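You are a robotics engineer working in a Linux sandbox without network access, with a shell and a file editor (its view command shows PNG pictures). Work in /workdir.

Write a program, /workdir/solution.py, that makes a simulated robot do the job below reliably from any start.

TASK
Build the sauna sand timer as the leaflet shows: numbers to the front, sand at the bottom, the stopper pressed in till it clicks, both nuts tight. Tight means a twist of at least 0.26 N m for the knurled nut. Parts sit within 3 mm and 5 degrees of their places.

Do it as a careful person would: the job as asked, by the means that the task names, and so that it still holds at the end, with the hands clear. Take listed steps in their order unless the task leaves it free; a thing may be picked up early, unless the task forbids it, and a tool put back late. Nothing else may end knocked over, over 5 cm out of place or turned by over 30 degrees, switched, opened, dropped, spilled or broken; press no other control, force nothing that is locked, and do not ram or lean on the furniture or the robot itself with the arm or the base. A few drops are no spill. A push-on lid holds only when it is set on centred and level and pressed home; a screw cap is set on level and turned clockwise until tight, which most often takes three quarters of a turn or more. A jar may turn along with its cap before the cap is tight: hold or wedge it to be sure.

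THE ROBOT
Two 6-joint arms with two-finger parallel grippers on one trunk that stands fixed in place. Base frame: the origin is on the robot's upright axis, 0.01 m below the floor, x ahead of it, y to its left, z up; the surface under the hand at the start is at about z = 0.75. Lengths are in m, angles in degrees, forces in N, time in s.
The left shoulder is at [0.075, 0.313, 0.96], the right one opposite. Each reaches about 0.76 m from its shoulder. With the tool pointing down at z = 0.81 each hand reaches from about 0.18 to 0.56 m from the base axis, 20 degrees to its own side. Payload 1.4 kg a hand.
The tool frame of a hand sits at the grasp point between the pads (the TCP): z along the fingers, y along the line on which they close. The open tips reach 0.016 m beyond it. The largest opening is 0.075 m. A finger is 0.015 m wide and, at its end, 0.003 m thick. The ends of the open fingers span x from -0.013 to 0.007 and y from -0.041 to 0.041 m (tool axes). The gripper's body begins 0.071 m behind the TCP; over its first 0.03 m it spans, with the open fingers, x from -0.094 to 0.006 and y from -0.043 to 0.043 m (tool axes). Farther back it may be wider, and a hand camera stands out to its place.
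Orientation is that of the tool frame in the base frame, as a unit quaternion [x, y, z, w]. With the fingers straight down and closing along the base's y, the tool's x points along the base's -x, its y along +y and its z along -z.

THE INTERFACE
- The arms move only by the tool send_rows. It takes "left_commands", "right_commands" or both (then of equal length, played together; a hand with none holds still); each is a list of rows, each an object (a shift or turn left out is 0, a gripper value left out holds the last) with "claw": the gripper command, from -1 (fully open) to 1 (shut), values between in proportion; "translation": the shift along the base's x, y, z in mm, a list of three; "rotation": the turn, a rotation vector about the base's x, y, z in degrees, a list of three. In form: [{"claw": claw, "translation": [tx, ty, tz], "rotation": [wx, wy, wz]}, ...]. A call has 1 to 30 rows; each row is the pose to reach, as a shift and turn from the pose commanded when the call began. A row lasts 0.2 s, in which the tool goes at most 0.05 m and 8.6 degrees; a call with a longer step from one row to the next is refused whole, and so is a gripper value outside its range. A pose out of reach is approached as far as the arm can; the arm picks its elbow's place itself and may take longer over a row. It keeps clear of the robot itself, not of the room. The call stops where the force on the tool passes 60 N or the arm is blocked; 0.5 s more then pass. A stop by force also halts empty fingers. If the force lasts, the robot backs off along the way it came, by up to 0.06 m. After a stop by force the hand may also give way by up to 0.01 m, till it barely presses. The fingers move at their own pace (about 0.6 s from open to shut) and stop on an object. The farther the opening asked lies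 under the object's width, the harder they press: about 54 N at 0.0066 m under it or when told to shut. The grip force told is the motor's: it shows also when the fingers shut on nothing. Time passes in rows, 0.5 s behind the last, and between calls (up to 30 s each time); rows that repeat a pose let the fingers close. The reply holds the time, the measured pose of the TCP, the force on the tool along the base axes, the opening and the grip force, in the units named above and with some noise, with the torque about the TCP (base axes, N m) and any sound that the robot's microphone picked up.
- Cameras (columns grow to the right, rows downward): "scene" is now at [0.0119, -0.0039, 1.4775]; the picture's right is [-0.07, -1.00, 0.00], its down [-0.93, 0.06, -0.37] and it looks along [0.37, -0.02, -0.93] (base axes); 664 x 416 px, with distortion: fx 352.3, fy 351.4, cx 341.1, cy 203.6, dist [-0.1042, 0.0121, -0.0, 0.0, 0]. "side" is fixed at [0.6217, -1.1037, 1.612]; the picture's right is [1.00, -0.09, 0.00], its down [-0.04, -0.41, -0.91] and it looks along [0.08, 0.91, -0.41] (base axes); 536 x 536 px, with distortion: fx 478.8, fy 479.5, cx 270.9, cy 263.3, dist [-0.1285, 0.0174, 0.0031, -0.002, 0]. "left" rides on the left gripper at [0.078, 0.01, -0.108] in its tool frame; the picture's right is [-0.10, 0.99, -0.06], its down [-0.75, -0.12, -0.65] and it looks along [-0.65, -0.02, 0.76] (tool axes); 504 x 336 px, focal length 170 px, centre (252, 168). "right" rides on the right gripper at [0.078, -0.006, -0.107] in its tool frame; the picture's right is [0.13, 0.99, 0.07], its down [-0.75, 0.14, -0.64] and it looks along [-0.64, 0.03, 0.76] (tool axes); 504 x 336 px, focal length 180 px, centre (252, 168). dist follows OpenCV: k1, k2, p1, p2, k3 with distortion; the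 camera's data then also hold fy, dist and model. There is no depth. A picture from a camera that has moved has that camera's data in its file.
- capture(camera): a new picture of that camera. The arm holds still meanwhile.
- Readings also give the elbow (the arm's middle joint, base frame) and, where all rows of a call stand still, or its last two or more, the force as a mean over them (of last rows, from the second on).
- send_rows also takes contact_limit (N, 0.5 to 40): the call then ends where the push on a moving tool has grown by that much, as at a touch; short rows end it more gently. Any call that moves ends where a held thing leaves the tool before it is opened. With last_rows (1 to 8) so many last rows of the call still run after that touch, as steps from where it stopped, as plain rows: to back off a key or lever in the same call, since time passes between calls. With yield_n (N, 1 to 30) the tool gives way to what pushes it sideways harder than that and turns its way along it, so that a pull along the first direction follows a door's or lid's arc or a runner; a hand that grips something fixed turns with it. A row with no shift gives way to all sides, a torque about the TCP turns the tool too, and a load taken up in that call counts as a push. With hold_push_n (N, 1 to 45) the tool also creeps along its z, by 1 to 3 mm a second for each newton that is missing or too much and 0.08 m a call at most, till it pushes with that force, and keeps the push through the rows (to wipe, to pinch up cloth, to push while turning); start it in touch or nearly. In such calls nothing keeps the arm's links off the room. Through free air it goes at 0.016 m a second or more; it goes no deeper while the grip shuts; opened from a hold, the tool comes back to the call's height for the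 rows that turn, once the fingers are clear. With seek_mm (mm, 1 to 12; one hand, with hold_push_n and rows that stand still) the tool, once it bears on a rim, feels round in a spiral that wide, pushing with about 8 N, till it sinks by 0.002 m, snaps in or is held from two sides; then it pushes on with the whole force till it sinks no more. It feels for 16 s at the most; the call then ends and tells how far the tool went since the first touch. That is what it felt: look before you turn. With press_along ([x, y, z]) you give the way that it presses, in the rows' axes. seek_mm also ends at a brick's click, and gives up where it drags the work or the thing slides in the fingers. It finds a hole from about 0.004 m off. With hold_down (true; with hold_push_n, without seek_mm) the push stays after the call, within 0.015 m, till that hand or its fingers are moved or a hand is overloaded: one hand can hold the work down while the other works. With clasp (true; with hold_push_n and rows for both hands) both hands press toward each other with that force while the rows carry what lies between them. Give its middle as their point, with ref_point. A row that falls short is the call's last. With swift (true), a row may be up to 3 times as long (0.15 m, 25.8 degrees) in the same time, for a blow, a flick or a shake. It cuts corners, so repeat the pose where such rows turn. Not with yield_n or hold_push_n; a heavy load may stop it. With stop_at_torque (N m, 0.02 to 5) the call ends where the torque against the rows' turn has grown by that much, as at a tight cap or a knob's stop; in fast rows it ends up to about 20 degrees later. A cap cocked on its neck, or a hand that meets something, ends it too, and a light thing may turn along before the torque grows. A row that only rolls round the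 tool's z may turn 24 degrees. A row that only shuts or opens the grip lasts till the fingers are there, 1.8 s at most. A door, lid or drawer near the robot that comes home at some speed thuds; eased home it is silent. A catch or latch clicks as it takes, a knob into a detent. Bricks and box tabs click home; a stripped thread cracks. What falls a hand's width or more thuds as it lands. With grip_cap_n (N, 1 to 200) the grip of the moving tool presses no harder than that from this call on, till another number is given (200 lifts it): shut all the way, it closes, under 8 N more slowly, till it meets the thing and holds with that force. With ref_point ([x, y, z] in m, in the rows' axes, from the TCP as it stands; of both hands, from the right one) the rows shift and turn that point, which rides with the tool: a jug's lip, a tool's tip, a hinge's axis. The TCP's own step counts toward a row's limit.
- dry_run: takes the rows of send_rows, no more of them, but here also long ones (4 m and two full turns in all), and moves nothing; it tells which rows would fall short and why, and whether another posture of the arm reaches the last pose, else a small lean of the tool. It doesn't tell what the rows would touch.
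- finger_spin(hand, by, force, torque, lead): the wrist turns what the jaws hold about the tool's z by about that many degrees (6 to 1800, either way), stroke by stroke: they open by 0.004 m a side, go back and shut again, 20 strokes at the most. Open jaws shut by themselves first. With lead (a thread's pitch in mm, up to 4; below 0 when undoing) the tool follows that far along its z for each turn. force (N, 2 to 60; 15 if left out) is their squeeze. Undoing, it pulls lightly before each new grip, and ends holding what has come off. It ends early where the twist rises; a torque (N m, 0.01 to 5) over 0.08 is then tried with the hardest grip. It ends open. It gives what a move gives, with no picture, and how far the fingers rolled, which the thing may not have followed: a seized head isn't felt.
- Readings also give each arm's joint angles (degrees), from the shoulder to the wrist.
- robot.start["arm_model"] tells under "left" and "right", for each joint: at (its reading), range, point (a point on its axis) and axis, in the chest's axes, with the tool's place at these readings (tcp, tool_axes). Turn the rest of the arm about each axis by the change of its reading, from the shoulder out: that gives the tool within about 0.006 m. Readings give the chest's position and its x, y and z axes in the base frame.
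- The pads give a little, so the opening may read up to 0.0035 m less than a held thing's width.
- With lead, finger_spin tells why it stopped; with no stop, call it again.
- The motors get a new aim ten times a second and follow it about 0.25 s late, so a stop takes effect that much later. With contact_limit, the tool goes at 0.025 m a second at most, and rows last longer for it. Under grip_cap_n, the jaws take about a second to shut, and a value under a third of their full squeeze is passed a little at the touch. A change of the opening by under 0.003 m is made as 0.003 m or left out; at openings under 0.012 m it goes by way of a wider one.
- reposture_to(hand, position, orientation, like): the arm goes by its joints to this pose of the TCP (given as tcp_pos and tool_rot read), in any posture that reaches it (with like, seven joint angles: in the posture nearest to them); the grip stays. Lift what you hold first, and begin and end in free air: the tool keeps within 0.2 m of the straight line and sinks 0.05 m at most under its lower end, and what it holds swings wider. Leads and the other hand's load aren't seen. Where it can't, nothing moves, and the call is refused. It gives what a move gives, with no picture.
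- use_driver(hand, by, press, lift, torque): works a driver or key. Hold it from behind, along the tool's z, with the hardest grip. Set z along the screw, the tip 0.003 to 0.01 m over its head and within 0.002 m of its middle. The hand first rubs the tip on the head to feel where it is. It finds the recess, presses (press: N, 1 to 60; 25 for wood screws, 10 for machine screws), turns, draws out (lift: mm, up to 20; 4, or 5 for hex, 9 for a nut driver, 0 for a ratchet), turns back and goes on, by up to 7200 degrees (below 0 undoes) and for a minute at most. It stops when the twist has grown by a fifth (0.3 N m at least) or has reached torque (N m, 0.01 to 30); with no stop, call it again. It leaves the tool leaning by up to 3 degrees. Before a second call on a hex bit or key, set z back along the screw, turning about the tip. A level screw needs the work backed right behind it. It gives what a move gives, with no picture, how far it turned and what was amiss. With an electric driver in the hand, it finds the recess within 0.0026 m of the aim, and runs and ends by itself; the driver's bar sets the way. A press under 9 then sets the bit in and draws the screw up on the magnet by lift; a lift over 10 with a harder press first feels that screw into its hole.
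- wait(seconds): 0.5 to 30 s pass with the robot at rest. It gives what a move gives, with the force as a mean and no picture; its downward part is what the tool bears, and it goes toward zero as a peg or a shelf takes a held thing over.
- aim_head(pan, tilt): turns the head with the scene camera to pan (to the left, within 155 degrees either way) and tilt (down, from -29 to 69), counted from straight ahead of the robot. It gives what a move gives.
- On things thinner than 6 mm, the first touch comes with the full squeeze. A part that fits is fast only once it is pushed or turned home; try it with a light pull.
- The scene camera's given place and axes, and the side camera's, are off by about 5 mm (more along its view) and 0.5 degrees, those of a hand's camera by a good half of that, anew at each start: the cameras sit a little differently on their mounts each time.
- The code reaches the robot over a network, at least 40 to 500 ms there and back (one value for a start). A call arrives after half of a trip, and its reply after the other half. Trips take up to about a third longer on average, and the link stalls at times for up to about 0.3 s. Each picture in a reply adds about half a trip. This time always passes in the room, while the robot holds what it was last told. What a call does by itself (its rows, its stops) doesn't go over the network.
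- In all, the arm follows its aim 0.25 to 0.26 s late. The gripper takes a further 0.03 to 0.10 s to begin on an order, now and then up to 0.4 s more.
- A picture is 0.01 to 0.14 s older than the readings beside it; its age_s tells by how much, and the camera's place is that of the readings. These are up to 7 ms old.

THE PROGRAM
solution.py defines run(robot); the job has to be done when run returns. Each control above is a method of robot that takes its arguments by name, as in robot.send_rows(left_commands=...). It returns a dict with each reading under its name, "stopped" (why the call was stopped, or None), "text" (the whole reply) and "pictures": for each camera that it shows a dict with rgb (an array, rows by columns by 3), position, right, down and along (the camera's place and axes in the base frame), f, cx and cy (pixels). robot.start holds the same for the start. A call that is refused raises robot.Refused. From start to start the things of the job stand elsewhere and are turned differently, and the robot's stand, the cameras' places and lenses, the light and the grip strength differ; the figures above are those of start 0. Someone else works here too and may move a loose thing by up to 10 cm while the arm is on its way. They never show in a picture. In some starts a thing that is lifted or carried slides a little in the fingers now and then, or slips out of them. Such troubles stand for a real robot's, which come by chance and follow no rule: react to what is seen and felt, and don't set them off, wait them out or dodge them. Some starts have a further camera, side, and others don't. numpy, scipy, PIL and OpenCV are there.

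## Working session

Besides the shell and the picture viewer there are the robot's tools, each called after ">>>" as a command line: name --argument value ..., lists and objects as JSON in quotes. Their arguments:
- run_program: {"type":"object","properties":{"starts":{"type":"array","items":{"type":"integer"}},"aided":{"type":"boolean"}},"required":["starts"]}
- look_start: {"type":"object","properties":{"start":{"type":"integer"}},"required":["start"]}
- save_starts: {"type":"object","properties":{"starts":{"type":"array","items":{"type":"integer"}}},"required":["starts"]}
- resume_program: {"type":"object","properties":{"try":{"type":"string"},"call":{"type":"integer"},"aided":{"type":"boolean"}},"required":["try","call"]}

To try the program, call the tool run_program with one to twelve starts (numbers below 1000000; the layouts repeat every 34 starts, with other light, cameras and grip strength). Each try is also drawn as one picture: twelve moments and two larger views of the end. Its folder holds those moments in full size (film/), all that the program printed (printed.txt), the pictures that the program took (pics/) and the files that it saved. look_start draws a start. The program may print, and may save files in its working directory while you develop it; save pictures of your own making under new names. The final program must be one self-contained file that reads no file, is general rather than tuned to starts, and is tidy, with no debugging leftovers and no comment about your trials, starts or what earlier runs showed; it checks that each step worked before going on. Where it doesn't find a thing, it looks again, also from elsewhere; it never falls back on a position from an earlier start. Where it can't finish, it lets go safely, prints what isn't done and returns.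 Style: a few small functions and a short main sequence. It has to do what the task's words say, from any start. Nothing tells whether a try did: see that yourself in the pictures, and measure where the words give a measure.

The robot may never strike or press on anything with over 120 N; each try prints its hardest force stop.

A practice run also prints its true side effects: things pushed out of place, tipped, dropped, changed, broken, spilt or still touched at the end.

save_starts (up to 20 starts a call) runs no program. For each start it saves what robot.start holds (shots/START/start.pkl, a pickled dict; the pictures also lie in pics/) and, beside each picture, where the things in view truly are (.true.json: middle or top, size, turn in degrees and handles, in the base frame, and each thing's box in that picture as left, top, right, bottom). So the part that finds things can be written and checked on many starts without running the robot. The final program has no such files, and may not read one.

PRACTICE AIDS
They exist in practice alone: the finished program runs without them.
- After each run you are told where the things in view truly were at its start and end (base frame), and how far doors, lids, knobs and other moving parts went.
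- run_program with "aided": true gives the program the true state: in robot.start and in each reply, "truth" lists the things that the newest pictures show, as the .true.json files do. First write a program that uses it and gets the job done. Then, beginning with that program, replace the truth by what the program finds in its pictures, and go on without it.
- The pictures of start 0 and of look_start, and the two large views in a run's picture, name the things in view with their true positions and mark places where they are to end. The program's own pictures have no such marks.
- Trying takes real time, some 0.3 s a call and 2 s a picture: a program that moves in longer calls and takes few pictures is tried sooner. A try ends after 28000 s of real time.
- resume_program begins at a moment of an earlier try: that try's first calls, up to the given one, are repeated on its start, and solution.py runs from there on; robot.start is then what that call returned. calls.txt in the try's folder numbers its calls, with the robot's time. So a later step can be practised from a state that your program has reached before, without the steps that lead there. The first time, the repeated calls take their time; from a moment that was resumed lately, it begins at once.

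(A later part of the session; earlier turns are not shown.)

>>> run_program --starts '[256,259,261,263,266,268,269,270,271,274,275,284]' --aided true

```text
start 256: the program ran to its end; ended at 1878 s after 899 calls; force stops 0; side effects: none; picture: runs/070_start256/film.png
truly, at the start (base frame, m): minute scale middle [0.558, 0.274, 0.803], turned 89.0 degrees; sand glass middle [0.535, 0.189, 0.81], turned -129.0 degrees; spindle middle [0.402, 0.316, 0.8], turned 43.0 degrees; spindle middle [0.383, 0.198, 0.8], turned 46.0 degrees; timer crossbar middle [0.526, -0.243, 0.767], turned 105.0 degrees; timer washer middle [0.433, -0.213, 0.763], turned 105.0 degrees; timer washer middle [0.431, -0.278, 0.763], turned 83.0 degrees; rubber stopper middle [0.386, -0.069, 0.764], turned 158.0 degrees; knurled nut middle [0.367, -0.188, 0.762], turned 0.0 degrees; knurled nut middle [0.331, -0.283, 0.762], turned -178.0 degrees; timer base middle [0.474, 0.012, 0.822], turned -92.0 degrees; sand timer kit board middle [0.443, 0.013, 0.762], turned -92.0 degrees
truly, at the end (base frame, m): minute scale middle [0.493, 0.017, 0.815], turned -93.0 degrees; sand glass middle [0.471, 0.017, 0.82], turned -126.0 degrees; spindle middle [0.475, 0.07, 0.827], turned 0.0 degrees; spindle middle [0.47, -0.035, 0.82], turned 34.0 degrees; timer crossbar middle [0.472, 0.014, 0.877], turned -92.0 degrees; timer washer middle [0.47, -0.039, 0.883], turned 114.0 degrees; timer washer middle [0.473, 0.066, 0.889], turned 121.0 degrees; rubber stopper middle [0.472, 0.014, 0.887], turned -165.0 degrees; knurled nut middle [0.474, 0.066, 0.9], turned -177.0 degrees; knurled nut middle [0.469, -0.04, 0.893], turned -35.0 degrees
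Washer 2: the washer 2 is not in its place.
Nut 1 is tight, with a twist of 0.39 N m.
Nut 2: the left hand has no clear way.
Nut 2 is tight, with a twist of 0.42 N m.
Scale: the scale can't be seen in its slot.
Not in place: nut 2.

start 259: the program ran to its end; ended at 2349 s after 1152 calls; force stops 0; side effects: none; picture: runs/070_start259/film.png
truly, at the start (base frame, m): minute scale middle [0.612, 0.297, 0.801], turned 78.0 degrees; sand glass middle [0.589, 0.19, 0.806], turned -37.0 degrees; spindle middle [0.473, 0.338, 0.796], turned -160.0 degrees; spindle middle [0.437, 0.216, 0.796], turned -76.0 degrees; timer crossbar middle [0.494, -0.262, 0.761], turned 89.0 degrees; timer washer middle [0.413, -0.21, 0.756], turned 78.0 degrees; timer washer middle [0.4, -0.28, 0.756], turned -119.0 degrees; rubber stopper middle [0.361, -0.111, 0.757], turned 132.0 degrees; knurled nut middle [0.375, -0.155, 0.755], turned -170.0 degrees; knurled nut middle [0.339, -0.211, 0.755], turned 104.0 degrees
truly, at the end (base frame, m): minute scale middle [0.518, 0.011, 0.807], turned -102.0 degrees; sand glass middle [0.493, 0.015, 0.812], turned -28.0 degrees; spindle middle [0.504, 0.071, 0.816], turned 176.0 degrees; spindle middle [0.481, -0.038, 0.816], turned -109.0 degrees; timer crossbar middle [0.493, 0.016, 0.872], turned 78.0 degrees; timer washer middle [0.482, -0.039, 0.881], turned 97.0 degrees; timer washer middle [0.504, 0.071, 0.881], turned -99.0 degrees; rubber stopper middle [0.493, 0.016, 0.883], turned 147.0 degrees; knurled nut middle [0.481, -0.038, 0.893], turned 6.0 degrees; knurled nut middle [0.504, 0.071, 0.893], turned -25.0 degrees
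Nut 1 is tight, with a twist of 0.41 N m.
Nut 2 is tight, with a twist of 0.41 N m.
Scale: the scale can't be seen in its slot.
The sand timer is built.

start 261: the program ran to its end; ended at 1859 s after 861 calls; force stops 0; side effects: none; picture: runs/070_start261/film.png
truly, at the start (base frame, m): minute scale middle [0.617, 0.128, 0.797], turned 68.0 degrees; sand glass middle [0.619, 0.027, 0.804], turned -35.0 degrees; spindle middle [0.509, 0.133, 0.795], turned 153.0 degrees; spindle middle [0.482, 0.068, 0.795], turned 68.0 degrees; timer crossbar middle [0.556, -0.37, 0.761], turned -146.0 degrees; timer washer middle [0.448, -0.354, 0.757], turned 97.0 degrees; timer washer middle [0.433, -0.419, 0.757], turned -86.0 degrees; rubber stopper middle [0.437, -0.234, 0.758], turned -64.0 degrees; knurled nut middle [0.348, -0.331, 0.756], turned 54.0 degrees; knurled nut middle [0.339, -0.403, 0.756], turned 62.0 degrees
truly, at the end (base frame, m): minute scale middle [0.546, -0.141, 0.805], turned -103.0 degrees; sand glass middle [0.525, -0.137, 0.81], turned -61.0 degrees; spindle middle [0.536, -0.084, 0.813], turned 134.0 degrees; spindle middle [0.512, -0.188, 0.813], turned 49.0 degrees; timer crossbar middle [0.525, -0.137, 0.868], turned -102.0 degrees; timer washer middle [0.512, -0.188, 0.876], turned 135.0 degrees; timer washer middle [0.537, -0.084, 0.876], turned -40.0 degrees; rubber stopper middle [0.525, -0.137, 0.878], turned 6.0 degrees; knurled nut middle [0.537, -0.085, 0.887], turned 49.0 degrees; knurled nut middle [0.513, -0.188, 0.887], turned 69.0 degrees
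Scale: the scale is no longer there.
Nut 1 is tight, with a twist of 0.78 N m.
Nut 2 is tight, with a twist of 0.42 N m.
The sand timer is built.

start 263: the program ran to its end; ended at 1647 s after 838 calls; force stops 0; side effects: none; picture: runs/070_start263/film.png
truly, at the start (base frame, m): minute scale middle [0.654, 0.288, 0.8], turned 78.0 degrees; sand glass middle [0.632, 0.186, 0.805], turned -83.0 degrees; spindle middle [0.544, 0.294, 0.795], turned 100.0 degrees; spindle middle [0.483, 0.207, 0.795], turned -164.0 degrees; timer crossbar middle [0.542, -0.19, 0.763], turned 110.0 degrees; timer washer middle [0.463, -0.193, 0.758], turned -68.0 degrees; timer washer middle [0.451, -0.255, 0.758], turned -101.0 degrees; rubber stopper middle [0.447, -0.081, 0.759], turned -90.0 degrees; knurled nut middle [0.397, -0.152, 0.757], turned -147.0 degrees; knurled nut middle [0.381, -0.27, 0.757], turned -138.0 degrees
truly, at the end (base frame, m): minute scale middle [0.561, 0.019, 0.806], turned -103.0 degrees; sand glass middle [0.54, 0.023, 0.81], turned -104.0 degrees; spindle middle [0.551, 0.075, 0.814], turned 73.0 degrees; spindle middle [0.528, -0.028, 0.814], turned 162.0 degrees; timer crossbar middle [0.539, 0.023, 0.868], turned 77.0 degrees; timer washer middle [0.55, 0.075, 0.876], turned -80.0 degrees; rubber stopper middle [0.539, 0.023, 0.878], turned -75.0 degrees; knurled nut middle [0.528, -0.028, 0.887], turned 175.0 degrees; knurled nut middle [0.551, 0.075, 0.887], turned -138.0 degrees
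Washer 2: the washer 2 is not in its place.
Nut 1 is tight, with a twist of 0.42 N m.
Nut 2 is tight, with a twist of 0.41 N m.
The sand timer is built.

start 266: the program ran to its end; ended at 1826 s after 914 calls; force stops 0; side effects: none; picture: runs/070_start266/film.png
truly, at the start (base frame, m): minute scale middle [0.522, 0.269, 0.808], turned -91.0 degrees; sand glass middle [0.517, 0.164, 0.813], turned -154.0 degrees; spindle middle [0.4, 0.273, 0.804], turned -122.0 degrees; spindle middle [0.384, 0.189, 0.804], turned -145.0 degrees; timer crossbar middle [0.499, -0.237, 0.77], turned 105.0 degrees; timer washer middle [0.414, -0.243, 0.766], turned -67.0 degrees; timer washer middle [0.41, -0.308, 0.766], turned 87.0 degrees; rubber stopper middle [0.353, -0.109, 0.767], turned 134.0 degrees; knurled nut middle [0.34, -0.256, 0.764], turned -21.0 degrees; knurled nut middle [0.306, -0.313, 0.764], turned -179.0 degrees
truly, at the end (base frame, m): minute scale middle [0.474, -0.017, 0.814], turned -93.0 degrees; sand glass middle [0.452, -0.015, 0.819], turned -143.0 degrees; spindle middle [0.455, 0.039, 0.823], turned -148.0 degrees; spindle middle [0.449, -0.068, 0.823], turned -175.0 degrees; timer crossbar middle [0.452, -0.015, 0.877], turned -93.0 degrees; timer washer middle [0.449, -0.068, 0.886], turned -18.0 degrees; timer washer middle [0.455, 0.038, 0.886], turned 129.0 degrees; rubber stopper middle [0.452, -0.015, 0.887], turned 88.0 degrees; knurled nut middle [0.455, 0.038, 0.897], turned 0.0 degrees; knurled nut middle [0.449, -0.069, 0.897], turned -88.0 degrees
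Stopper: the stopper is no longer there.
Washer 1: stopped in row 7 (right hand): the held thing left the tool; the commanded pose is now the measured one.
Nut 1 is tight, with a twist of 0.41 N m.
Nut 2: stopped in row 10 (right hand): the held thing left the tool; the commanded pose is now the measured one.
Nut 2 is tight, with a twist of 0.58 N m.
Scale: the scale can't be seen in its slot.
The sand timer is built.

start 268: the program ran to its end; ended at 2004 s after 845 calls; force stops 0; side effects: none; picture: runs/070_start268/film.png
truly, at the start (base frame, m): minute scale middle [0.451, 0.419, 0.807], turned 105.0 degrees; sand glass middle [0.478, 0.316, 0.811], turned 134.0 degrees; spindle middle [0.322, 0.393, 0.802], turned 151.0 degrees; spindle middle [0.352, 0.296, 0.802], turned -94.0 degrees; timer crossbar middle [0.588, -0.079, 0.768], turned -106.0 degrees; timer washer middle [0.5, -0.112, 0.763], turned 94.0 degrees; timer washer middle [0.518, -0.175, 0.763], turned -56.0 degrees; rubber stopper middle [0.426, -0.045, 0.764], turned -157.0 degrees; knurled nut middle [0.424, -0.115, 0.762], turned 132.0 degrees; knurled nut middle [0.45, -0.208, 0.762], turned 52.0 degrees
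truly, at the end (base frame, m): minute scale middle [0.49, 0.129, 0.812], turned -76.0 degrees; sand glass middle [0.469, 0.122, 0.817], turned 148.0 degrees; spindle middle [0.455, 0.175, 0.821], turned 119.0 degrees; spindle middle [0.482, 0.069, 0.821], turned -129.0 degrees; timer crossbar middle [0.469, 0.123, 0.876], turned -76.0 degrees; timer washer middle [0.482, 0.07, 0.885], turned 117.0 degrees; timer washer middle [0.455, 0.175, 0.885], turned -28.0 degrees; rubber stopper middle [0.469, 0.123, 0.887], turned -153.0 degrees; knurled nut middle [0.482, 0.07, 0.896], turned -21.0 degrees; knurled nut middle [0.455, 0.175, 0.896], turned -96.0 degrees
Nut 1 is tight, with a twist of 0.39 N m.
Nut 2 is tight, with a twist of 0.68 N m.
The sand timer is built.

start 269: the program ran to its end; ended at 1674 s after 829 calls; force stops 0; side effects: none; picture: runs/070_start269/film.png
truly, at the start (base frame, m): minute scale middle [0.616, 0.158, 0.793], turned 89.0 degrees; sand glass middle [0.618, 0.058, 0.8], turned 24.0 degrees; spindle middle [0.494, 0.166, 0.79], turned 32.0 degrees; spindle middle [0.492, 0.097, 0.79], turned -31.0 degrees; timer crossbar middle [0.536, -0.348, 0.757], turned -154.0 degrees; timer washer middle [0.46, -0.332, 0.752], turned 69.0 degrees; timer washer middle [0.448, -0.397, 0.752], turned -97.0 degrees; rubber stopper middle [0.448, -0.258, 0.753], turned -84.0 degrees; knurled nut middle [0.382, -0.336, 0.751], turned 43.0 degrees; knurled nut middle [0.363, -0.39, 0.751], turned 98.0 degrees; timer base middle [0.533, -0.111, 0.812], turned -100.0 degrees; sand timer kit board middle [0.502, -0.106, 0.751], turned -100.0 degrees
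truly, at the end (base frame, m): minute scale middle [0.551, -0.114, 0.801], turned -101.0 degrees; sand glass middle [0.53, -0.111, 0.805], turned -27.0 degrees; spindle middle [0.54, -0.058, 0.809], turned 10.0 degrees; spindle middle [0.52, -0.163, 0.809], turned -48.0 degrees; timer crossbar middle [0.53, -0.111, 0.864], turned -101.0 degrees; timer washer middle [0.539, -0.058, 0.872], turned -65.0 degrees; rubber stopper middle [0.53, -0.111, 0.874], turned -75.0 degrees; knurled nut middle [0.52, -0.163, 0.883], turned 106.0 degrees; knurled nut middle [0.54, -0.058, 0.883], turned -176.0 degrees
Nut 1: stopped in row 7 (right hand): the held thing left the tool; the commanded pose is now the measured one.
Nut 1 is tight, with a twist of 0.66 N m.
Nut 2 is tight, with a twist of 0.45 N m.
The sand timer is built.

start 270: the program ran to its end; ended at 2096 s after 977 calls; force stops 0; side effects: none; picture: runs/070_start270/film.png
truly, at the start (base frame, m): minute scale middle [0.64, 0.24, 0.802], turned 81.0 degrees; sand glass middle [0.622, 0.135, 0.807], turned 150.0 degrees; spindle middle [0.514, 0.264, 0.797], turned -40.0 degrees; spindle middle [0.471, 0.153, 0.797], turned 32.0 degrees; timer crossbar middle [0.571, -0.269, 0.763], turned -95.0 degrees; timer washer middle [0.47, -0.261, 0.759], turned 93.0 degrees; timer washer middle [0.46, -0.328, 0.759], turned 79.0 degrees; rubber stopper middle [0.422, -0.199, 0.76], turned 66.0 degrees; knurled nut middle [0.383, -0.222, 0.758], turned -73.0 degrees; knurled nut middle [0.367, -0.305, 0.758], turned 16.0 degrees; sand timer kit board middle [0.507, -0.032, 0.758], turned -99.0 degrees; timer base middle [0.538, -0.037, 0.82], turned -99.0 degrees
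truly, at the end (base frame, m): minute scale middle [0.558, -0.041, 0.808], turned -100.0 degrees; sand glass middle [0.535, -0.038, 0.813], turned 147.0 degrees; spindle middle [0.546, 0.016, 0.817], turned -69.0 degrees; spindle middle [0.527, -0.091, 0.817], turned 16.0 degrees; timer crossbar middle [0.537, -0.037, 0.872], turned -100.0 degrees; timer washer middle [0.527, -0.091, 0.881], turned 117.0 degrees; timer washer middle [0.545, 0.016, 0.881], turned 121.0 degrees; rubber stopper middle [0.537, -0.037, 0.882], turned 65.0 degrees; knurled nut middle [0.527, -0.091, 0.891], turned 70.0 degrees; knurled nut middle [0.545, 0.016, 0.891], turned 139.0 degrees
Nut 1 is tight, with a twist of 0.42 N m.
Nut 2: stopped in row 8 (right hand): the held thing left the tool; the commanded pose is now the measured one.
Nut 2 is tight, with a twist of 0.45 N m.
The sand timer is built.

start 271: the program ran to its end; ended at 1514 s after 713 calls; force stops 0; side effects: none; picture: runs/070_start271/film.png
truly, at the start (base frame, m): minute scale middle [0.486, 0.37, 0.811], turned 98.0 degrees; sand glass middle [0.499, 0.268, 0.816], turned 167.0 degrees; spindle middle [0.328, 0.345, 0.807], turned -151.0 degrees; spindle middle [0.347, 0.241, 0.807], turned 158.0 degrees; timer crossbar middle [0.575, -0.126, 0.774], turned 81.0 degrees; timer washer middle [0.469, -0.142, 0.769], turned 86.0 degrees; timer washer middle [0.477, -0.207, 0.769], turned -108.0 degrees; rubber stopper middle [0.384, -0.055, 0.771], turned 89.0 degrees; knurled nut middle [0.407, -0.133, 0.768], turned 54.0 degrees; knurled nut middle [0.418, -0.219, 0.768], turned 126.0 degrees; timer base middle [0.47, 0.085, 0.828], turned -82.0 degrees; sand timer kit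 board middle [0.439, 0.08, 0.768], turned -82.0 degrees
truly, at the end (base frame, m): minute scale middle [0.489, 0.087, 0.817], turned -83.0 degrees; sand glass middle [0.466, 0.085, 0.822], turned 160.0 degrees; spindle middle [0.461, 0.136, 0.825], turned 147.0 degrees; spindle middle [0.474, 0.032, 0.825], turned 145.0 degrees; timer crossbar middle [0.468, 0.084, 0.878], turned 97.0 degrees; timer washer middle [0.474, 0.032, 0.887], turned 96.0 degrees; timer washer middle [0.461, 0.136, 0.887], turned -84.0 degrees; rubber stopper middle [0.468, 0.084, 0.889], turned 101.0 degrees; knurled nut middle [0.46, 0.136, 0.898], turned 178.0 degrees; knurled nut middle [0.473, 0.033, 0.898], turned -143.0 degrees
Nut 1 is tight, with a twist of 0.38 N m.
Nut 2 is tight, with a twist of 0.39 N m.
The sand timer is built.

start 274: the program ran to its end; ended at 1756 s after 902 calls; force stops 0; side effects: none; picture: runs/070_start274/film.png
truly, at the start (base frame, m): minute scale middle [0.422, 0.519, 0.803], turned -79.0 degrees; sand glass middle [0.464, 0.411, 0.81], turned 4.0 degrees; spindle middle [0.296, 0.501, 0.8], turned 12.0 degrees; spindle middle [0.345, 0.381, 0.8], turned 168.0 degrees; timer crossbar middle [0.528, -0.027, 0.766], turned -86.0 degrees; timer washer middle [0.454, -0.017, 0.761], turned 105.0 degrees; timer washer middle [0.465, -0.085, 0.761], turned 102.0 degrees; rubber stopper middle [0.387, 0.086, 0.763], turned 26.0 degrees; knurled nut middle [0.345, -0.029, 0.76], turned 109.0 degrees; knurled nut middle [0.364, -0.093, 0.76], turned -21.0 degrees; timer base middle [0.443, 0.219, 0.823], turned -80.0 degrees; sand timer kit board middle [0.412, 0.213, 0.76], turned -80.0 degrees
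truly, at the end (base frame, m): minute scale middle [0.438, 0.217, 0.82], turned -107.0 degrees; sand glass middle [0.412, 0.225, 0.825], turned -21.0 degrees; spindle middle [0.296, 0.501, 0.8], turned 12.0 degrees; spindle middle [0.347, 0.253, 0.761], turned 10.0 degrees; timer crossbar middle [0.529, -0.026, 0.766], turned -85.0 degrees; timer washer middle [0.454, -0.017, 0.761], turned 105.0 degrees; timer washer middle [0.466, -0.085, 0.761], turned 102.0 degrees; rubber stopper middle [0.387, 0.086, 0.763], turned 26.0 degrees; knurled nut middle [0.345, -0.028, 0.76], turned 109.0 degrees; knurled nut middle [0.364, -0.092, 0.76], turned -21.0 degrees; timer base middle [0.415, 0.224, 0.832], turned -107.0 degrees; sand timer kit board middle [0.412, 0.213, 0.76], turned -80.0 degrees
Scale: the scale doesn't go in.
Scale: the scale doesn't go in.
Spindle 1: the spindle 1 jams.
Spindle 1: the spindle 1 jams.
Spindle 1: the spindle 1 jams.
Spindle 1: the spindle 1 jams.
Spindle 1: the spindle 1 is not in its place.
Spindle 1: no hand can take the spindle 1 to its place.
Spindle 1: no hand can take the spindle 1 to its place.
Spindle 1: the left hand is held back.
Stopped: too much went wrong with the spindle 1. Not done: spindle 1, spindle 2, crossbar, stopper, washer 1, washer 2, nut 1, nut 2, scale

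start 275: the program ran to its end; ended at 2275 s after 1058 calls; force stops 0; side effects: none; picture: runs/070_start275/film.png
truly, at the start (base frame, m): minute scale middle [0.596, 0.372, 0.811], turned 86.0 degrees; sand glass middle [0.591, 0.27, 0.815], turned 57.0 degrees; spindle middle [0.476, 0.381, 0.806], turned 88.0 degrees; spindle middle [0.443, 0.274, 0.806], turned 76.0 degrees; timer crossbar middle [0.566, -0.107, 0.774], turned -57.0 degrees; timer washer middle [0.483, -0.122, 0.769], turned 92.0 degrees; timer washer middle [0.479, -0.189, 0.769], turned 62.0 degrees; rubber stopper middle [0.456, -0.002, 0.77], turned -92.0 degrees; knurled nut middle [0.414, -0.134, 0.768], turned -28.0 degrees; knurled nut middle [0.397, -0.17, 0.768], turned 163.0 degrees
truly, at the end (base frame, m): minute scale middle [0.54, 0.094, 0.816], turned -93.0 degrees; sand glass middle [0.519, 0.094, 0.821], turned 68.0 degrees; spindle middle [0.522, 0.146, 0.825], turned -90.0 degrees; spindle middle [0.517, 0.043, 0.825], turned 33.0 degrees; timer crossbar middle [0.52, 0.094, 0.877], turned 87.0 degrees; timer washer middle [0.522, 0.147, 0.886], turned 71.0 degrees; rubber stopper middle [0.52, 0.094, 0.887], turned -89.0 degrees; knurled nut middle [0.522, 0.147, 0.896], turned 106.0 degrees; knurled nut middle [0.516, 0.043, 0.896], turned -44.0 degrees
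Spindle 2: stopped in row 9 (left hand): the held thing left the tool; the commanded pose is now the measured one.
Spindle 2: the spindle 2 jams.
Stopper: the left hand is held back.
Nut 1 is tight, with a twist of 0.42 N m.
Nut 2 is tight, with a twist of 0.41 N m.
The sand timer is built.

start 284: the program ran to its end; ended at 2447 s after 1084 calls; force stops 0; side effects: none; picture: runs/070_start284/film.png
truly, at the start (base frame, m): minute scale middle [0.554, 0.362, 0.811], turned 99.0 degrees; sand glass middle [0.571, 0.255, 0.816], turned 73.0 degrees; spindle middle [0.398, 0.344, 0.806], turned -130.0 degrees; spindle middle [0.437, 0.215, 0.806], turned -127.0 degrees; timer crossbar middle [0.634, -0.138, 0.772], turned 102.0 degrees; timer washer middle [0.552, -0.175, 0.768], turned 119.0 degrees; timer washer middle [0.563, -0.243, 0.768], turned 99.0 degrees; rubber stopper middle [0.516, -0.108, 0.769], turned -38.0 degrees; knurled nut middle [0.458, -0.159, 0.766], turned -44.0 degrees; knurled nut middle [0.469, -0.244, 0.766], turned -160.0 degrees
truly, at the end (base frame, m): minute scale middle [0.567, 0.066, 0.817], turned -81.0 degrees; sand glass middle [0.545, 0.062, 0.822], turned 92.0 degrees; spindle middle [0.537, 0.116, 0.826], turned -159.0 degrees; spindle middle [0.554, 0.008, 0.826], turned -150.0 degrees; timer crossbar middle [0.546, 0.062, 0.882], turned 99.0 degrees; timer washer middle [0.554, 0.008, 0.891], turned 132.0 degrees; timer washer middle [0.537, 0.117, 0.891], turned 131.0 degrees; rubber stopper middle [0.546, 0.062, 0.892], turned -23.0 degrees; knurled nut middle [0.554, 0.008, 0.902], turned -152.0 degrees; knurled nut middle [0.537, 0.116, 0.902], turned 112.0 degrees
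Crossbar: stopped in row 8 (left hand): the held thing left the tool; the commanded pose is now the measured one.
Nut 1: the right hand is held back.
Nut 1 is tight, with a twist of 0.61 N m.
Nut 2 is tight, with a twist of 0.40 N m.
The sand timer is built.
```

```bash
cd /workdir/dev; export OMP_NUM_THREADS=1 OPENBLAS_NUM_THREADS=1; cat tt.py; cat tr.py; python tt.py 070_start274 0 902 base | cut -c1-150 | head -60
```

```text
# tt.py RUN first last thing [thing..]: changes of the truth
from lib import *
last={}
for e in load(sys.argv[1]):
    if e[0]=='call' and int(sys.argv[2])<=e[1]<=int(sys.argv[3]):
        for n in sys.argv[4:]:
            t=[(x['centre'],x['yaw'],x['tilt']) for x in e[4].get('truth') or [] if n in x['name']]
            new=[x for x in t if not any(np.linalg.norm(np.subtract(x[0],y[0]))<.0015 and abs(x[2]-y[2])<2 and abs(x[1]-y[1])<3 for y in last.get(n,[]))]
            if new: print(e[1],n[:3],*new); last[n]=t
# tr.py RUN first last thing hand
from lib import *
r,a,b,n,h=sys.argv[1:6]
for e in load(r):
    if e[0]=='call' and int(a)<=e[1]<=int(b):
        t=[x for x in e[4].get('truth') or [] if n in x['name']]
        if e[2]=='capture': print(e[1],e[3]['camera'],*[(x['centre'],x['yaw'],x['tilt'],x['foot_top_z']) for x in t])
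        elif h!='-': print(e[1],e[2],*[e[4][h+k] for k in ('_gripper_width','_ft_force','_tcp_pos')])
0 bas ([0.443, 0.219, 0.823], -80.0, 0)
473 bas ([0.449, 0.217, 0.827], -80.0, 5)
474 bas ([0.443, 0.219, 0.831], -81.0, 2)
479 bas ([0.448, 0.218, 0.83], -81.0, 5)
480 bas ([0.442, 0.218, 0.831], -81.0, 3)
510 bas ([0.436, 0.221, 0.832], -83.0, 2)
511 bas ([0.434, 0.221, 0.832], -83.0, 0)
533 bas ([0.442, 0.22, 0.832], -83.0, 6)
535 bas ([0.434, 0.221, 0.832], -83.0, 0)
537 bas ([0.436, 0.221, 0.832], -83.0, 1)
539 bas ([0.434, 0.221, 0.832], -83.0, 0)
544 bas ([0.437, 0.221, 0.832], -83.0, 3)
545 bas ([0.433, 0.222, 0.832], -84.0, 0)
553 bas ([0.431, 0.223, 0.832], -85.0, 0)
567 bas ([0.429, 0.224, 0.832], -87.0, 0)
634 bas ([0.423, 0.225, 0.832], -93.0, 0)
685 bas ([0.418, 0.224, 0.832], -100.0, 0)
779 bas ([0.416, 0.223, 0.832], -103.0, 0)
840 bas ([0.414, 0.223, 0.832], -106.0, 0)
```

```bash
cd /workdir/dev; export OMP_NUM_THREADS=1 OPENBLAS_NUM_THREADS=1; python tt.py 070_start256 550 899 crossbar | cut -c1-150 | tail -40; grep -n "no clear way" -B25 -A8 ../runs/070_start256/log.txt | cut -c1-170
```

```text
725 cro ([0.475, 0.012, 0.878], -91.0, 4)
729 cro ([0.476, 0.013, 0.879], -92.0, 4)
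732 cro ([0.476, 0.015, 0.878], -91.0, 4)
749 cro ([0.472, 0.014, 0.877], -93.0, 3)
756 cro ([0.468, 0.018, 0.88], -93.0, 3)
757 cro ([0.471, 0.02, 0.881], -93.0, 1)
758 cro ([0.472, 0.014, 0.877], -93.0, 4)
763 cro ([0.468, 0.014, 0.878], -93.0, 4)
764 cro ([0.472, 0.013, 0.877], -93.0, 4)
770 cro ([0.472, 0.015, 0.878], -93.0, 3)
771 cro ([0.471, 0.013, 0.877], -93.0, 4)
776 cro ([0.472, 0.015, 0.878], -93.0, 3)
777 cro ([0.471, 0.013, 0.877], -93.0, 4)
782 cro ([0.472, 0.015, 0.878], -93.0, 3)
783 cro ([0.47, 0.014, 0.878], -93.0, 4)
784 cro ([0.472, 0.014, 0.877], -93.0, 4)
790 cro ([0.467, 0.017, 0.88], -93.0, 3)
791 cro ([0.469, 0.019, 0.88], -93.0, 2)
792 cro ([0.472, 0.013, 0.877], -93.0, 4)
797 cro ([0.472, 0.016, 0.879], -93.0, 3)
798 cro ([0.47, 0.014, 0.878], -93.0, 4)
799 cro ([0.472, 0.014, 0.877], -93.0, 4)
817 cro ([0.467, 0.019, 0.88], -93.0, 3)
818 cro ([0.47, 0.022, 0.882], -93.0, 1)
819 cro ([0.472, 0.013, 0.877], -93.0, 4)
823 cro ([0.472, 0.015, 0.878], -93.0, 3)
824 cro ([0.468, 0.014, 0.878], -93.0, 4)
825 cro ([0.472, 0.014, 0.877], -93.0, 4)
832 cro ([0.472, 0.016, 0.879], -93.0, 3)
833 cro ([0.471, 0.014, 0.878], -93.0, 4)
834 cro ([0.474, 0.014, 0.878], -93.0, 4)
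835 cro ([0.472, 0.014, 0.877], -93.0, 4)
847 cro ([0.47, 0.014, 0.878], -93.0, 4)
848 cro ([0.472, 0.014, 0.877], -93.0, 4)
863 cro ([0.475, 0.014, 0.878], -93.0, 4)
864 cro ([0.477, 0.014, 0.878], -93.0, 4)
865 cro ([0.479, 0.014, 0.879], -93.0, 5)
866 cro ([0.472, 0.014, 0.877], -93.0, 4)
893 cro ([0.472, 0.02, 0.881], -93.0, 1)
894 cro ([0.472, 0.014, 0.877], -92.0, 4)
654-[715] pull 4 (0.7 0.3 2.2) (-0.1 -0.7 -2.8)
655-[716] pull 5 (0.9 0.3 2.2) (0.1 -0.1 -3.3)
656-[717] pull 6 (2.7 -0.3 5.0) (1.4 -1.9 -3.2)
657-[718]    settle (-2.2 11.0 -1.0) 0.0 2.7 (0.2 -0.2 -0.3 -1.1 -0.7 0.5)
658-[719]    settle (-2.6 5.3 -1.3) 0.0 1.0 (0.3 -0.2 -0.4 -1.7 -1.0 0.8)
659-[720]    settle (0.3 -2.2 -2.1) 0.0 0.3 (0.2 -0.3 -0.4 -1.4 -1.0 0.7)
660-[722] TRUE scale [0.497, 0.016, 0.816] 8
661-[723] held (-1.8 0.7 2.7) (-0.6 -0.6 0.4) at (6.2 0.2 13.7)
662-[723] sight nut 2 0.48 0.48 16.21 15.96
663-[723] sight nut 2 0.48 0.5 16.21 16.27
664-[724] tap (0.1 -1.1 0.0) (2.0 -5.1 6.0) (-0.5 -0.2 -0.6) (0.7 0.2 4.7)
665-[725] turned (5.0 3.7 13.4) (-1.8 0.8 3.4)
666-[726] pull 3 (0.5 -0.3 1.2) (-1.6 0.3 -1.6)
667-[727] pull 4 (0.6 -0.3 1.6) (-0.7 0.0 -3.5)
668-[728] pull 5 (0.8 -0.3 2.1) (0.0 -0.5 -2.5)
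669-[729] pull 6 (1.7 -0.4 3.4) (-0.7 0.5 -3.4)
670-[730] pull 7 (2.1 -0.4 3.8) (0.7 -0.4 -3.1)
671-[735] TRUE scale [0.499, 0.018, 0.815] 9
672-[736] > confirm nut 2
673-[736] sight nut 2 0.08 0.52 3.36 21.03
674-[736] SHIFTED nut 2 (3.5 0.8 6.4) (-0.7 -0.4 -0.0)
675-[736] < confirm nut 2 True
676-[736] placed True (-52.3 -2.2 153.2) (-0.4 0.7) base (-2.4 34.6 -0.0)
677-[736] > tighten nut 2 38.5 min
678-[736] stroke left 152 74.0
679:[738] ! tighten nut 2 the left hand has no clear way
680-[738] > back_off
681-[740] > mount nut 2 38.6 min
682-[740] > tighten nut 2 38.6 min
683-[740] stroke left 152 74.0
684-[745] sight nut 2 0.67 0.72 16.61 17.66
685-[745]  nut (-53.8 -4.0 153.7)
686-[746]    settle (-1.8 0.9 -5.6) 0.0 0.3 (0.1 -0.5 -0.2 -0.1 0.3 -0.0)
687-[747]    settle (1.0 -1.0 1.0) 0.0 0.1 (0.0 -0.7 0.3 -0.3 0.2 -0.1)
```

```bash
cd /workdir/dev; export OMP_NUM_THREADS=1 OPENBLAS_NUM_THREADS=1; python tt.py 070_start256 500 724 crossbar | cut -c1-150 | tail -30; awk -F'[][]' '$2>=660 && $2<=718' ../runs/070_start256/log.txt | grep -v "settle\|sight" | cut -c1-150
```

```text
500 cro ([0.472, 0.012, 0.873], -93.0, 0)
711 cro ([0.473, 0.012, 0.875], -92.0, 0)
712 cro ([0.488, 0.025, 0.883], -80.0, 5)
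713 cro ([0.473, 0.019, 0.881], -98.0, 3)
717 cro ([0.475, 0.02, 0.883], -97.0, 3)
718 cro ([0.472, 0.026, 0.879], -89.0, 5)
719 cro ([0.471, 0.02, 0.879], -89.0, 5)
720 cro ([0.473, 0.012, 0.879], -91.0, 4)
724 cro ([0.475, 0.014, 0.879], -91.0, 4)
[663] TRUE scale [0.497, 0.011, 0.811] 6
[663]  nut (56.0 -2.9 138.9)
[666]  wind 0.23 (1.0 -1.1 6.3) (6.5 0.1 18.2)
[667]  wind 0.39 (1.3 -0.7 5.0) (6.6 0.2 17.9)
[668]  wind 0.4 (3.5 0.9 5.3) (7.2 0.7 17.8)
[668] wound 14 True 0.39 0.06 138.89
[670] > mount washer 2 34.7 min
[670] > come_close washer 2
[674] > confirm washer 2
[674] < confirm washer 2 True
[674] > mount nut 2 34.8 min
[678] > take nut 2
[678] grip nut 2 left 0.92 0.92 24.43 54.0
[684] > confirm nut 2
[684] < confirm nut 2 True
[687] > confirm nut 2
[687] < confirm nut 2 True
[690] width 24.43 23.2 22.7
[691] lifted (-2.5 3.3 31.3) (0.8 0.6 0.0) (0.1 -0.8 -1.5)
[693] held (-1.1 0.3 -0.2) (0.0 -0.3 -0.0) at (252.4 -96.0 -99.7)
[693] spin 0.99
[693] > insert nut 2
[695] view 2.5
[700] held (-0.8 0.3 -0.5) (0.0 0.1 -0.0) at (0.7 -3.4 22.8)
[705] held (-0.8 0.3 -0.5) (-0.0 0.2 0.0) at (-0.7 0.3 20.2)
[706] tap (0.0 0.0 0.0) (-0.1 0.5 1.3) (0.1 0.0 -0.1) (-0.3 0.3 -0.7)
[707] turned (0.3 -0.9 6.1) (-1.2 0.8 3.1)
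[708] pull 3 (0.7 -0.4 1.5) (0.1 0.3 -1.5)
[709] pull 4 (0.8 -0.6 2.0) (0.0 -0.1 -2.9)
[710] pull 5 (1.1 -0.6 2.7) (0.9 -0.3 -3.6)
[711] pull 6 (1.9 -0.5 4.5) (0.7 -0.7 -3.2)
[712] tap (-0.6 0.5 0.0) (2.7 10.9 11.2) (1.8 -1.1 0.9) (-0.4 2.2 3.1)
[713] turned (-7.0 4.0 15.4) (1.7 -0.8 3.2)
[714] pull 3 (1.1 -0.2 1.2) (-0.9 -0.4 -2.3)
[715] pull 4 (0.7 0.3 2.2) (-0.1 -0.7 -2.8)
[716] pull 5 (0.9 0.3 2.2) (0.1 -0.1 -3.3)
[717] pull 6 (2.7 -0.3 5.0) (1.4 -1.9 -3.2)
```

```bash
cd /workdir/dev; awk -F'[][]' '$2>=405 && $2<=482' ../runs/070_start274/log.txt | grep -v "sight" | cut -c1-150
```

```text
[407] > take glass
[407] grip glass left 0.85 0.85 25.24 34.0
[411] > confirm glass
[411] < confirm glass True
[412]    settle (-1.6 0.8 -1.5) 0.0 0.9 (0.1 -0.0 -0.2 0.0 -0.0 0.2)
[414] > confirm glass
[414] < confirm glass True
[416]    settle (0.9 -0.5 -0.1) 0.0 0.7 (0.1 -0.1 0.0 -0.3 -0.1 0.2)
[417] width 25.24 24.2 16.7
[418] lifted (-2.0 -0.6 38.1) (-0.2 0.4 0.0) (0.2 0.4 -1.5)
[420] held (-2.0 0.1 1.6) (-0.1 -2.0 0.2) at (-183.8 56.6 31.9)
[420] spin 0.92
[420] > insert glass
[422] view 3.54
[425]    settle (-2.9 1.7 -4.3) 0.0 -0.1 (0.1 -0.3 -0.4 0.2 0.1 0.2)
[428] held (-2.2 0.4 1.8) (-0.4 -2.0 0.5) at (-2.9 -3.2 17.6)
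[429]    settle (-0.1 0.4 -0.4) 0.0 -0.1 (0.2 -0.4 -0.2 0.0 0.2 0.1)
[432] held (-2.1 0.4 1.7) (-0.3 -1.8 0.5) at (-0.7 -0.5 15.3)
[433] tap (0.0 0.0 0.0) (1.3 -0.5 1.9) (0.0 -0.5 0.3) (0.0 0.8 0.1)
[434]    lower (1.7 -0.6 7.9) 3.91 (0.1 0.0 0.5)
[435]    lower (2.3 -0.8 0.8) 4.61 (-0.1 0.6 2.3)
[440] > confirm glass
[440] < confirm glass True
[440] placed True (0.5 -2.8 7.6) (0.1 -0.1) base (0.7 32.8 0.0)
[440] > mount spindle 1 19.9 min
[445] > take spindle 1
[445] grip spindle 1 left 0.96 0.96 20.39 50.0
[449] > confirm spindle 1
[449] < confirm spindle 1 True
[450]    settle (-1.7 0.2 -2.5) 0.0 1.0 (0.2 -0.3 -0.2 0.1 0.1 0.1)
[452] > confirm spindle 1
[452] < confirm spindle 1 True
[453]    settle (-0.4 -0.1 0.1) 0.0 0.4 (0.2 -0.2 -0.2 0.1 0.2 0.0)
[454] width 20.39 18.3 43.7
[455] lifted (0.1 -0.1 40.7) (-0.0 -0.1 -0.0) (-0.7 0.6 -1.9)
[457] held (-0.2 -0.2 0.8) (-0.1 -0.3 0.0) at (-231.6 -64.4 21.1)
[457] spin 0.97
[457] > insert spindle 1
[459] view 3.54
[462]    settle (-0.5 1.2 -2.0) 0.0 0.7 (0.2 -0.1 -0.2 0.0 0.1 0.1)
[465] held (0.4 -0.3 -0.0) (0.1 0.3 -0.2) at (-2.6 -1.6 130.5)
[466]    settle (0.6 -0.2 0.8) 0.0 0.5 (0.2 -0.2 0.0 -0.1 0.2 0.1)
[469] held (0.1 -0.2 -0.4) (0.1 -0.4 -0.1) at (-0.2 0.2 128.0)
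[470] tap (0.0 0.0 0.0) (0.6 0.5 -0.4) (0.2 -0.0 0.3) (-0.2 0.3 1.5)
[471]    lower (0.8 0.5 115.7) 5.81 (-0.3 0.9 0.8)
[472]    lower (1.6 0.0 110.2) 9.22 (-0.4 0.6 4.4)
[473]    lower (17.7 -5.5 112.1) 37.3 (-3.7 1.4 11.6)
[473] STUCK 112.09 (-3.7 1.4 11.6)
[475]    lower (5.3 -2.1 116.3) 1.19 (0.4 -0.4 -0.1)
[476]    lower (5.3 -2.1 116.2) 4.09 (0.4 -0.7 -0.3)
[477]    lower (6.0 -2.3 114.1) 4.99 (0.9 -2.0 0.8)
[478]    lower (7.4 -3.3 108.1) 7.9 (0.2 0.5 0.2)
[479]    lower (15.7 -5.5 98.6) 25.1 (-0.2 1.2 8.5)
[479] STUCK 98.63 (-0.2 1.2 8.5)
[481]    lower (6.4 -3.6 100.3) -1.56 (-0.6 -1.5 -2.6)
[482]    lower (6.4 -3.6 100.2) 1.34 (0.7 -1.5 -1.5)
```

```bash
cd /workdir; cat src/65_rig.py; grep -n "PARTS = " -A22 src/75_plan.py
```

```text
# ---------------------------------------------------------------- moving and looking

EMPTY = 0.0015
TOUCH, RESTING = 2.0, 3.2
STIFFNESS = np.array([80, 78, 80, 14, 10, 10])
FRICTION = np.array([0.22, 0.7, 0.62, 0.7, 0.45, 0.4]) * DEG
SWERVE = np.array([-0.7, -0.3, 0, 0, -1.5, -1.5]) * DEG
# Row by row: the share of a hop's height and of its swerve that is left.
HOP = ((1, 1), (1, 1), (1, 0.55), (0.95, 0.22), (0.7, 0.05), (0.47, 0), (0.3, 0), (0.16, 0), (0.06, 0), (0, 0), (0, 0))
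HOP_HEIGHT = 0.012
PARKED = {hand: tool_pose((0.3, 0.53 * SIDE[hand], 1.0), 30 * SIDE[hand] * DEG, 70 * DEG) for hand in HANDS}


def line(A, B, step):
    """Poses from A to B, without A, a step or four degrees apart."""
    length = max(np.linalg.norm((B - A)[:3, 3]) / step, np.linalg.norm(turn_between(A, B)) / (4 * DEG))
    return [between(A, B, share) for share in np.linspace(0, 1, int(length) + 2)[1:]]


class Rig:
    """The robot together with the model. All poses are true ones, not the readings."""

    def __init__(self, robot):
        self.robot, self.model, self.told = robot, Model(), {}
        self.parked, self.trim = set(), dict.fromkeys(HANDS, 0)
        self.grasp = self.taken_from = None
        self.took_firmly = self.holds_firmly = self.heard_click = self.after_mishap = False
        self.take_in(robot.start)
        self.aim = dict(self.told)

    def take_in(self, reply):
        self.reply = reply
        self.heard_click |= bool(re.search("heard:.*(snap|click)", reply["text"]))
        for hand in HANDS:
            axes = Rotation.from_quat(reply[hand + "_tool_rot"]).as_matrix()
            self.told[hand] = pose(reply[hand + "_tcp_pos"], axes)
            self.model.read(hand, self.told[hand], reply[hand + "_gripper_width"])

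    def call(self, control, **arguments):
        try:
            self.take_in(control(**arguments))
        except self.robot.Refused as refusal:
            raise Trouble(f"a move was refused: {refusal}") from refusal

    def force(self, hand):
        return np.array(self.reply[hand + "_ft_force"])

    def twist(self, hand, name):
        """The torque with which a part resists being turned clockwise."""
        lever = (self.model.where(hand) - self.model.where(name))[:3, 3]
        return self.reply[hand + "_ft_torque"][2] + np.cross(lever, self.force(hand))[2]

    def leaning(self, hand, joints, tip):
        """How far each joint has to be told to go on for a point of the hand to press straight down with 1 N."""
        T, points, axes = arm_frames(hand, joints + self.model.joint_errors(hand))
        return -np.cross(axes, (T @ tip)[:3, 3] - points) @ self.model.root_error(hand)[2, :3] / STIFFNESS

    def load(self, hand):
        """The part in a hand and its pose there, if any."""
        return next(((n, self.model.values[n]) for n in KIT if self.model.parents.get(n) == hand), None)

    def picture(self, camera):
        picture = Picture(camera, self.robot.capture(camera=camera)["pictures"][camera])
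        if camera in HANDS and camera + " lens" not in self.model.values:
            self.model.put(camera + " lens", inverse(self.told[camera]) @ picture.told_pose,
                           doubt(2.5, 3.5, 0.35, 0.35), camera)
        return picture

    def look(self, *cameras, unsure=()):
        self.take_in(self.robot.wait(seconds=0.5))
        pictures = [self.picture(camera) for camera in cameras]
        for picture in pictures:
            align(self.model, picture, unsure)
        return pictures

    def send(self, hand, aims, claw=None, **options):
        """Sends poses as rows, with more rows between those that lie too far apart, and then works the fingers."""
        poses = []
        for A, B in zip([self.aim[hand]] + aims, aims):
            count = int(max(np.linalg.norm((B - A)[:3, 3]) / 0.048, np.linalg.norm(turn_between(A, B)) / (8.2 * DEG)))
            poses += [between(A, B, share) for share in np.linspace(0, 1, count + 2)[1:]]
        poses = [pose(T[:3, 3].round(4), T[:3, :3]) for T in poses]
        for first in range(0, len(poses), 20):
            chunk, start = poses[first:first + 20], self.aim[hand]
            rows = [{"translation": ((T - start)[:3, 3] / MM).tolist(),
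                     "rotation": (turn_between(start, T) / DEG).tolist()} for T in chunk]
            if claw is not None:
                rows.append({**rows[-1], "claw": claw})
            self.call(self.robot.send_rows, **{hand + "_commands": rows}, **options)
            self.aim[hand] = chunk[-1]
            if self.reply["stopped"]:
                self.aim[hand] = self.told[hand]
                raise Trouble(self.reply["stopped"])
            if "out of reach" in self.reply["text"]:
                self.stay(hand)
                raise Trouble(f"the {hand} hand fell short")

    def stay(self, hand):
        """Tells a hand to be where it is, so that rows count from a known pose again."""
        self.aim[hand] = self.told[hand]
        self.call(self.robot.reposture_to, hand=hand, position=self.reply[hand + "_tcp_pos"],
                  orientation=self.reply[hand + "_tool_rot"], like=self.reply[hand + "_joint angles"])

    def drive(self, hand, path, **options):
        self.parked.discard(hand)
        self.send(hand, [arm_frames(hand, joints)[0] for joints in path], **options)

    def reaches(self, hand, T, margin=1.5):
        """Whether a pose leaves the arm so many millimetres of its length and so many degrees in each joint."""
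        joints, spare = self.model.joints_for(hand, T)
        return spare > margin * MM and np.minimum(joints - JOINT_LOW, JOINT_HIGH - joints).min() > margin * DEG

    def follow(self, hand, poses, **options):
        if not all(self.reaches(hand, T) for T in poses):
            raise Trouble(f"the {hand} hand can't reach there")
        self.drive(hand, [self.model.joints_for(hand, T)[0] for T in poses], **options)

    def guide(self, hand, poses, push, **options):
        """Leads the hand through poses in spite of its friction, while it presses straight down by some newtons."""
        path = np.array([self.model.joints_for(hand, T)[0] for T in poses])
        path += FRICTION * np.tanh(np.diff(path, axis=0, prepend=path[:1]) / (0.2 * DEG))
        self.follow(hand, [self.model.hand_at(hand, q + push * self.leaning(hand, q, PINCH)) for q in path], **options)

    def command(self, hand):
        """Where the hand would be if it had no friction and touched nothing."""
        return self.model.hand_at(hand, joint_angles(hand, self.aim[hand])[0])

    def slide(self, hand, T, step=0.01):
        self.follow(hand, line(self.command(hand), T, step))

    def rise(self, hand, height):
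        """Goes straight up by so much, or as far as the arm reaches. Gives how far short of that it was held."""
        start = self.model.where(hand)
        way = (lifted(start, height * share) for share in eased(3 + int(height / 0.006)))
        way = [start, *itertools.takewhile(lambda T: self.reaches(hand, T, 2.5), way)]
        self.guide(hand, way, -0.5)
        return (way[-1] - self.model.where(hand))[2, 3]

    def nudge(self, hand, shift):
        start, shares = self.command(hand), np.linspace(0, 1, 2 + int(np.sqrt(np.linalg.norm(shift) / (0.7 * MM))))
        self.follow(hand, [pose(shift * np.sin(share * np.pi / 2)) @ start for share in shares[1:]])

    def hop(self, hand, T):
        """Comes down on a pose with each joint from a set side, so that friction stops it by a known amount short."""
        model = self.model
        model.backlash[hand] = np.sign(SWERVE) * BACKLASH
        low, high = (model.joints_for(hand, lifted(T, height))[0] for height in (0, HOP_HEIGHT))
        friction = np.sign(high - low + SWERVE) * FRICTION
        end = low - friction + self.trim[hand]
        path = [end + height * (high - low) + swerve * (SWERVE + 2.3 * friction) for height, swerve in HOP]
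        if model.where(hand)[2, 3] < T[2, 3] + HOP_HEIGHT / 2:
            path.insert(0, model.joints[hand] + (high - low) / 2 + friction)
        self.follow(hand, [model.hand_at(hand, joints) for joints in path])
        model.backlash[hand] = np.sign(SWERVE) * BACKLASH

    def settle(self, hand, tip, goal, within, landing=0.0):
        """Brings a frame that rides with the hand to a pose, and learns how far off the joints stop.

        It also does if the hand comes to rest on something, up to `landing` above that pose.
        """
        model, T, short = self.model, goal @ inverse(tip), 0.0
        for leeway in np.linspace(1, 2.2, 7):
            self.hop(hand, lifted(T, short))
            miss, push = (model.where(hand) @ tip - goal)[:3, 3], self.force(hand)[2]
            short = np.clip(miss[2], short, landing) if push > RESTING else short
            error = model.joints_for(hand, lifted(T, short))[0] - model.joints[hand]
            self.trim[hand] = self.trim[hand] + error * (0.6 if np.any(self.trim[hand]) else 0.9)
            say('   settle', miss / MM, short / MM, push, self.trim[hand] / DEG)
            if np.all(np.abs(miss - short * UP) < within * leeway):
                return
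            if np.abs(self.trim[hand]).max() > 3 * DEG or push > 2 * RESTING and miss[2] - short > 3 * MM:
                break
        raise Trouble(f"the {hand} hand is held back")

    def travel(self, hand, T):
        path = Room(self.model, hand).way_to(T, self.load(hand))
        if not path:
            raise Trouble(f"the {hand} hand has no clear way")
        self.trim[hand] = 0
        self.drive(hand, path)

    def park(self, *hands):
        for hand in hands:
            if hand not in self.parked:
                self.travel(hand, PARKED[hand])
                self.parked.add(hand)

    def open(self, hand, opening):
        if abs(opening - self.model.opening[hand]) > 3 * MM:
            self.send(hand, [self.told[hand]], claw=max(-1.0, 1 - 2 * opening / FULL_OPENING))

    def shut(self, hand, squeeze):
        self.send(hand, [self.told[hand]], claw=1.0, grip_cap_n=squeeze)


6:PARTS = {
7-    "scale": Part((*SLOT, 8), BASE_TOP, 0, 35, 0.55),
8-    "glass": Part((*SEAT, 8), BASE_TOP, 0, 20, 0.55),
9-    "spindle 1": Part((*RODS[1], 20), ROD_TOP, 1, 45),
10-    "spindle 2": Part((*RODS[0], 20), ROD_TOP, 1, 45),
11-    "crossbar": Part((*SEAT, 120), ROD_TOP, 0.5, 40),
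12-    "stopper": Part((*SEAT, 127), 134, 2, 25),
13-    "washer 1": Part((*RODS[1], 134), ROD_TOP, 5.5, 20),
14-    "washer 2": Part((*RODS[0], 134), ROD_TOP, 5.5, 20),
15-    "nut 1": Part((*RODS[1], 138.3), ROD_TOP, 8, 25),
16-    "nut 2": Part((*RODS[0], 138.3), ROD_TOP, 8, 25),
17-}
18-# A nut jolts the timer as it catches its thread. So the right hand sets the first one on, and the left covers a washer.
19-FIRST_NUT, FAR_WASHER, ASTRIDE = "nut 1", "washer 2", 0.0145
20-# The spindle that the scale leans on when it has to be gripped anew, and its place meanwhile.
21-PROP, ON_PEG = "spindle 1", Part((*SPINDLE_PEGS[1], 0), PEG_TOP, 1, 45, bearer="mat")
22-
23-# How a part can be pinched: where (mm ahead, aside and up, as the hand comes), its width there, how the hand
24-# may be pitched (the middle one is the best) and is turned and canted (degrees), and whether it bears a push.
25-Hold = namedtuple("Hold", "point width pitches yaw cant firm", defaults=(0, 0, True))
26-ANY, STEEP = range(10, 91, 8), range(42, 91, 6)
27-HOLDS = {
28-    "scale": [Hold((0, 0, 97), 50, ANY, yaw) for yaw in (90, 270)]
```

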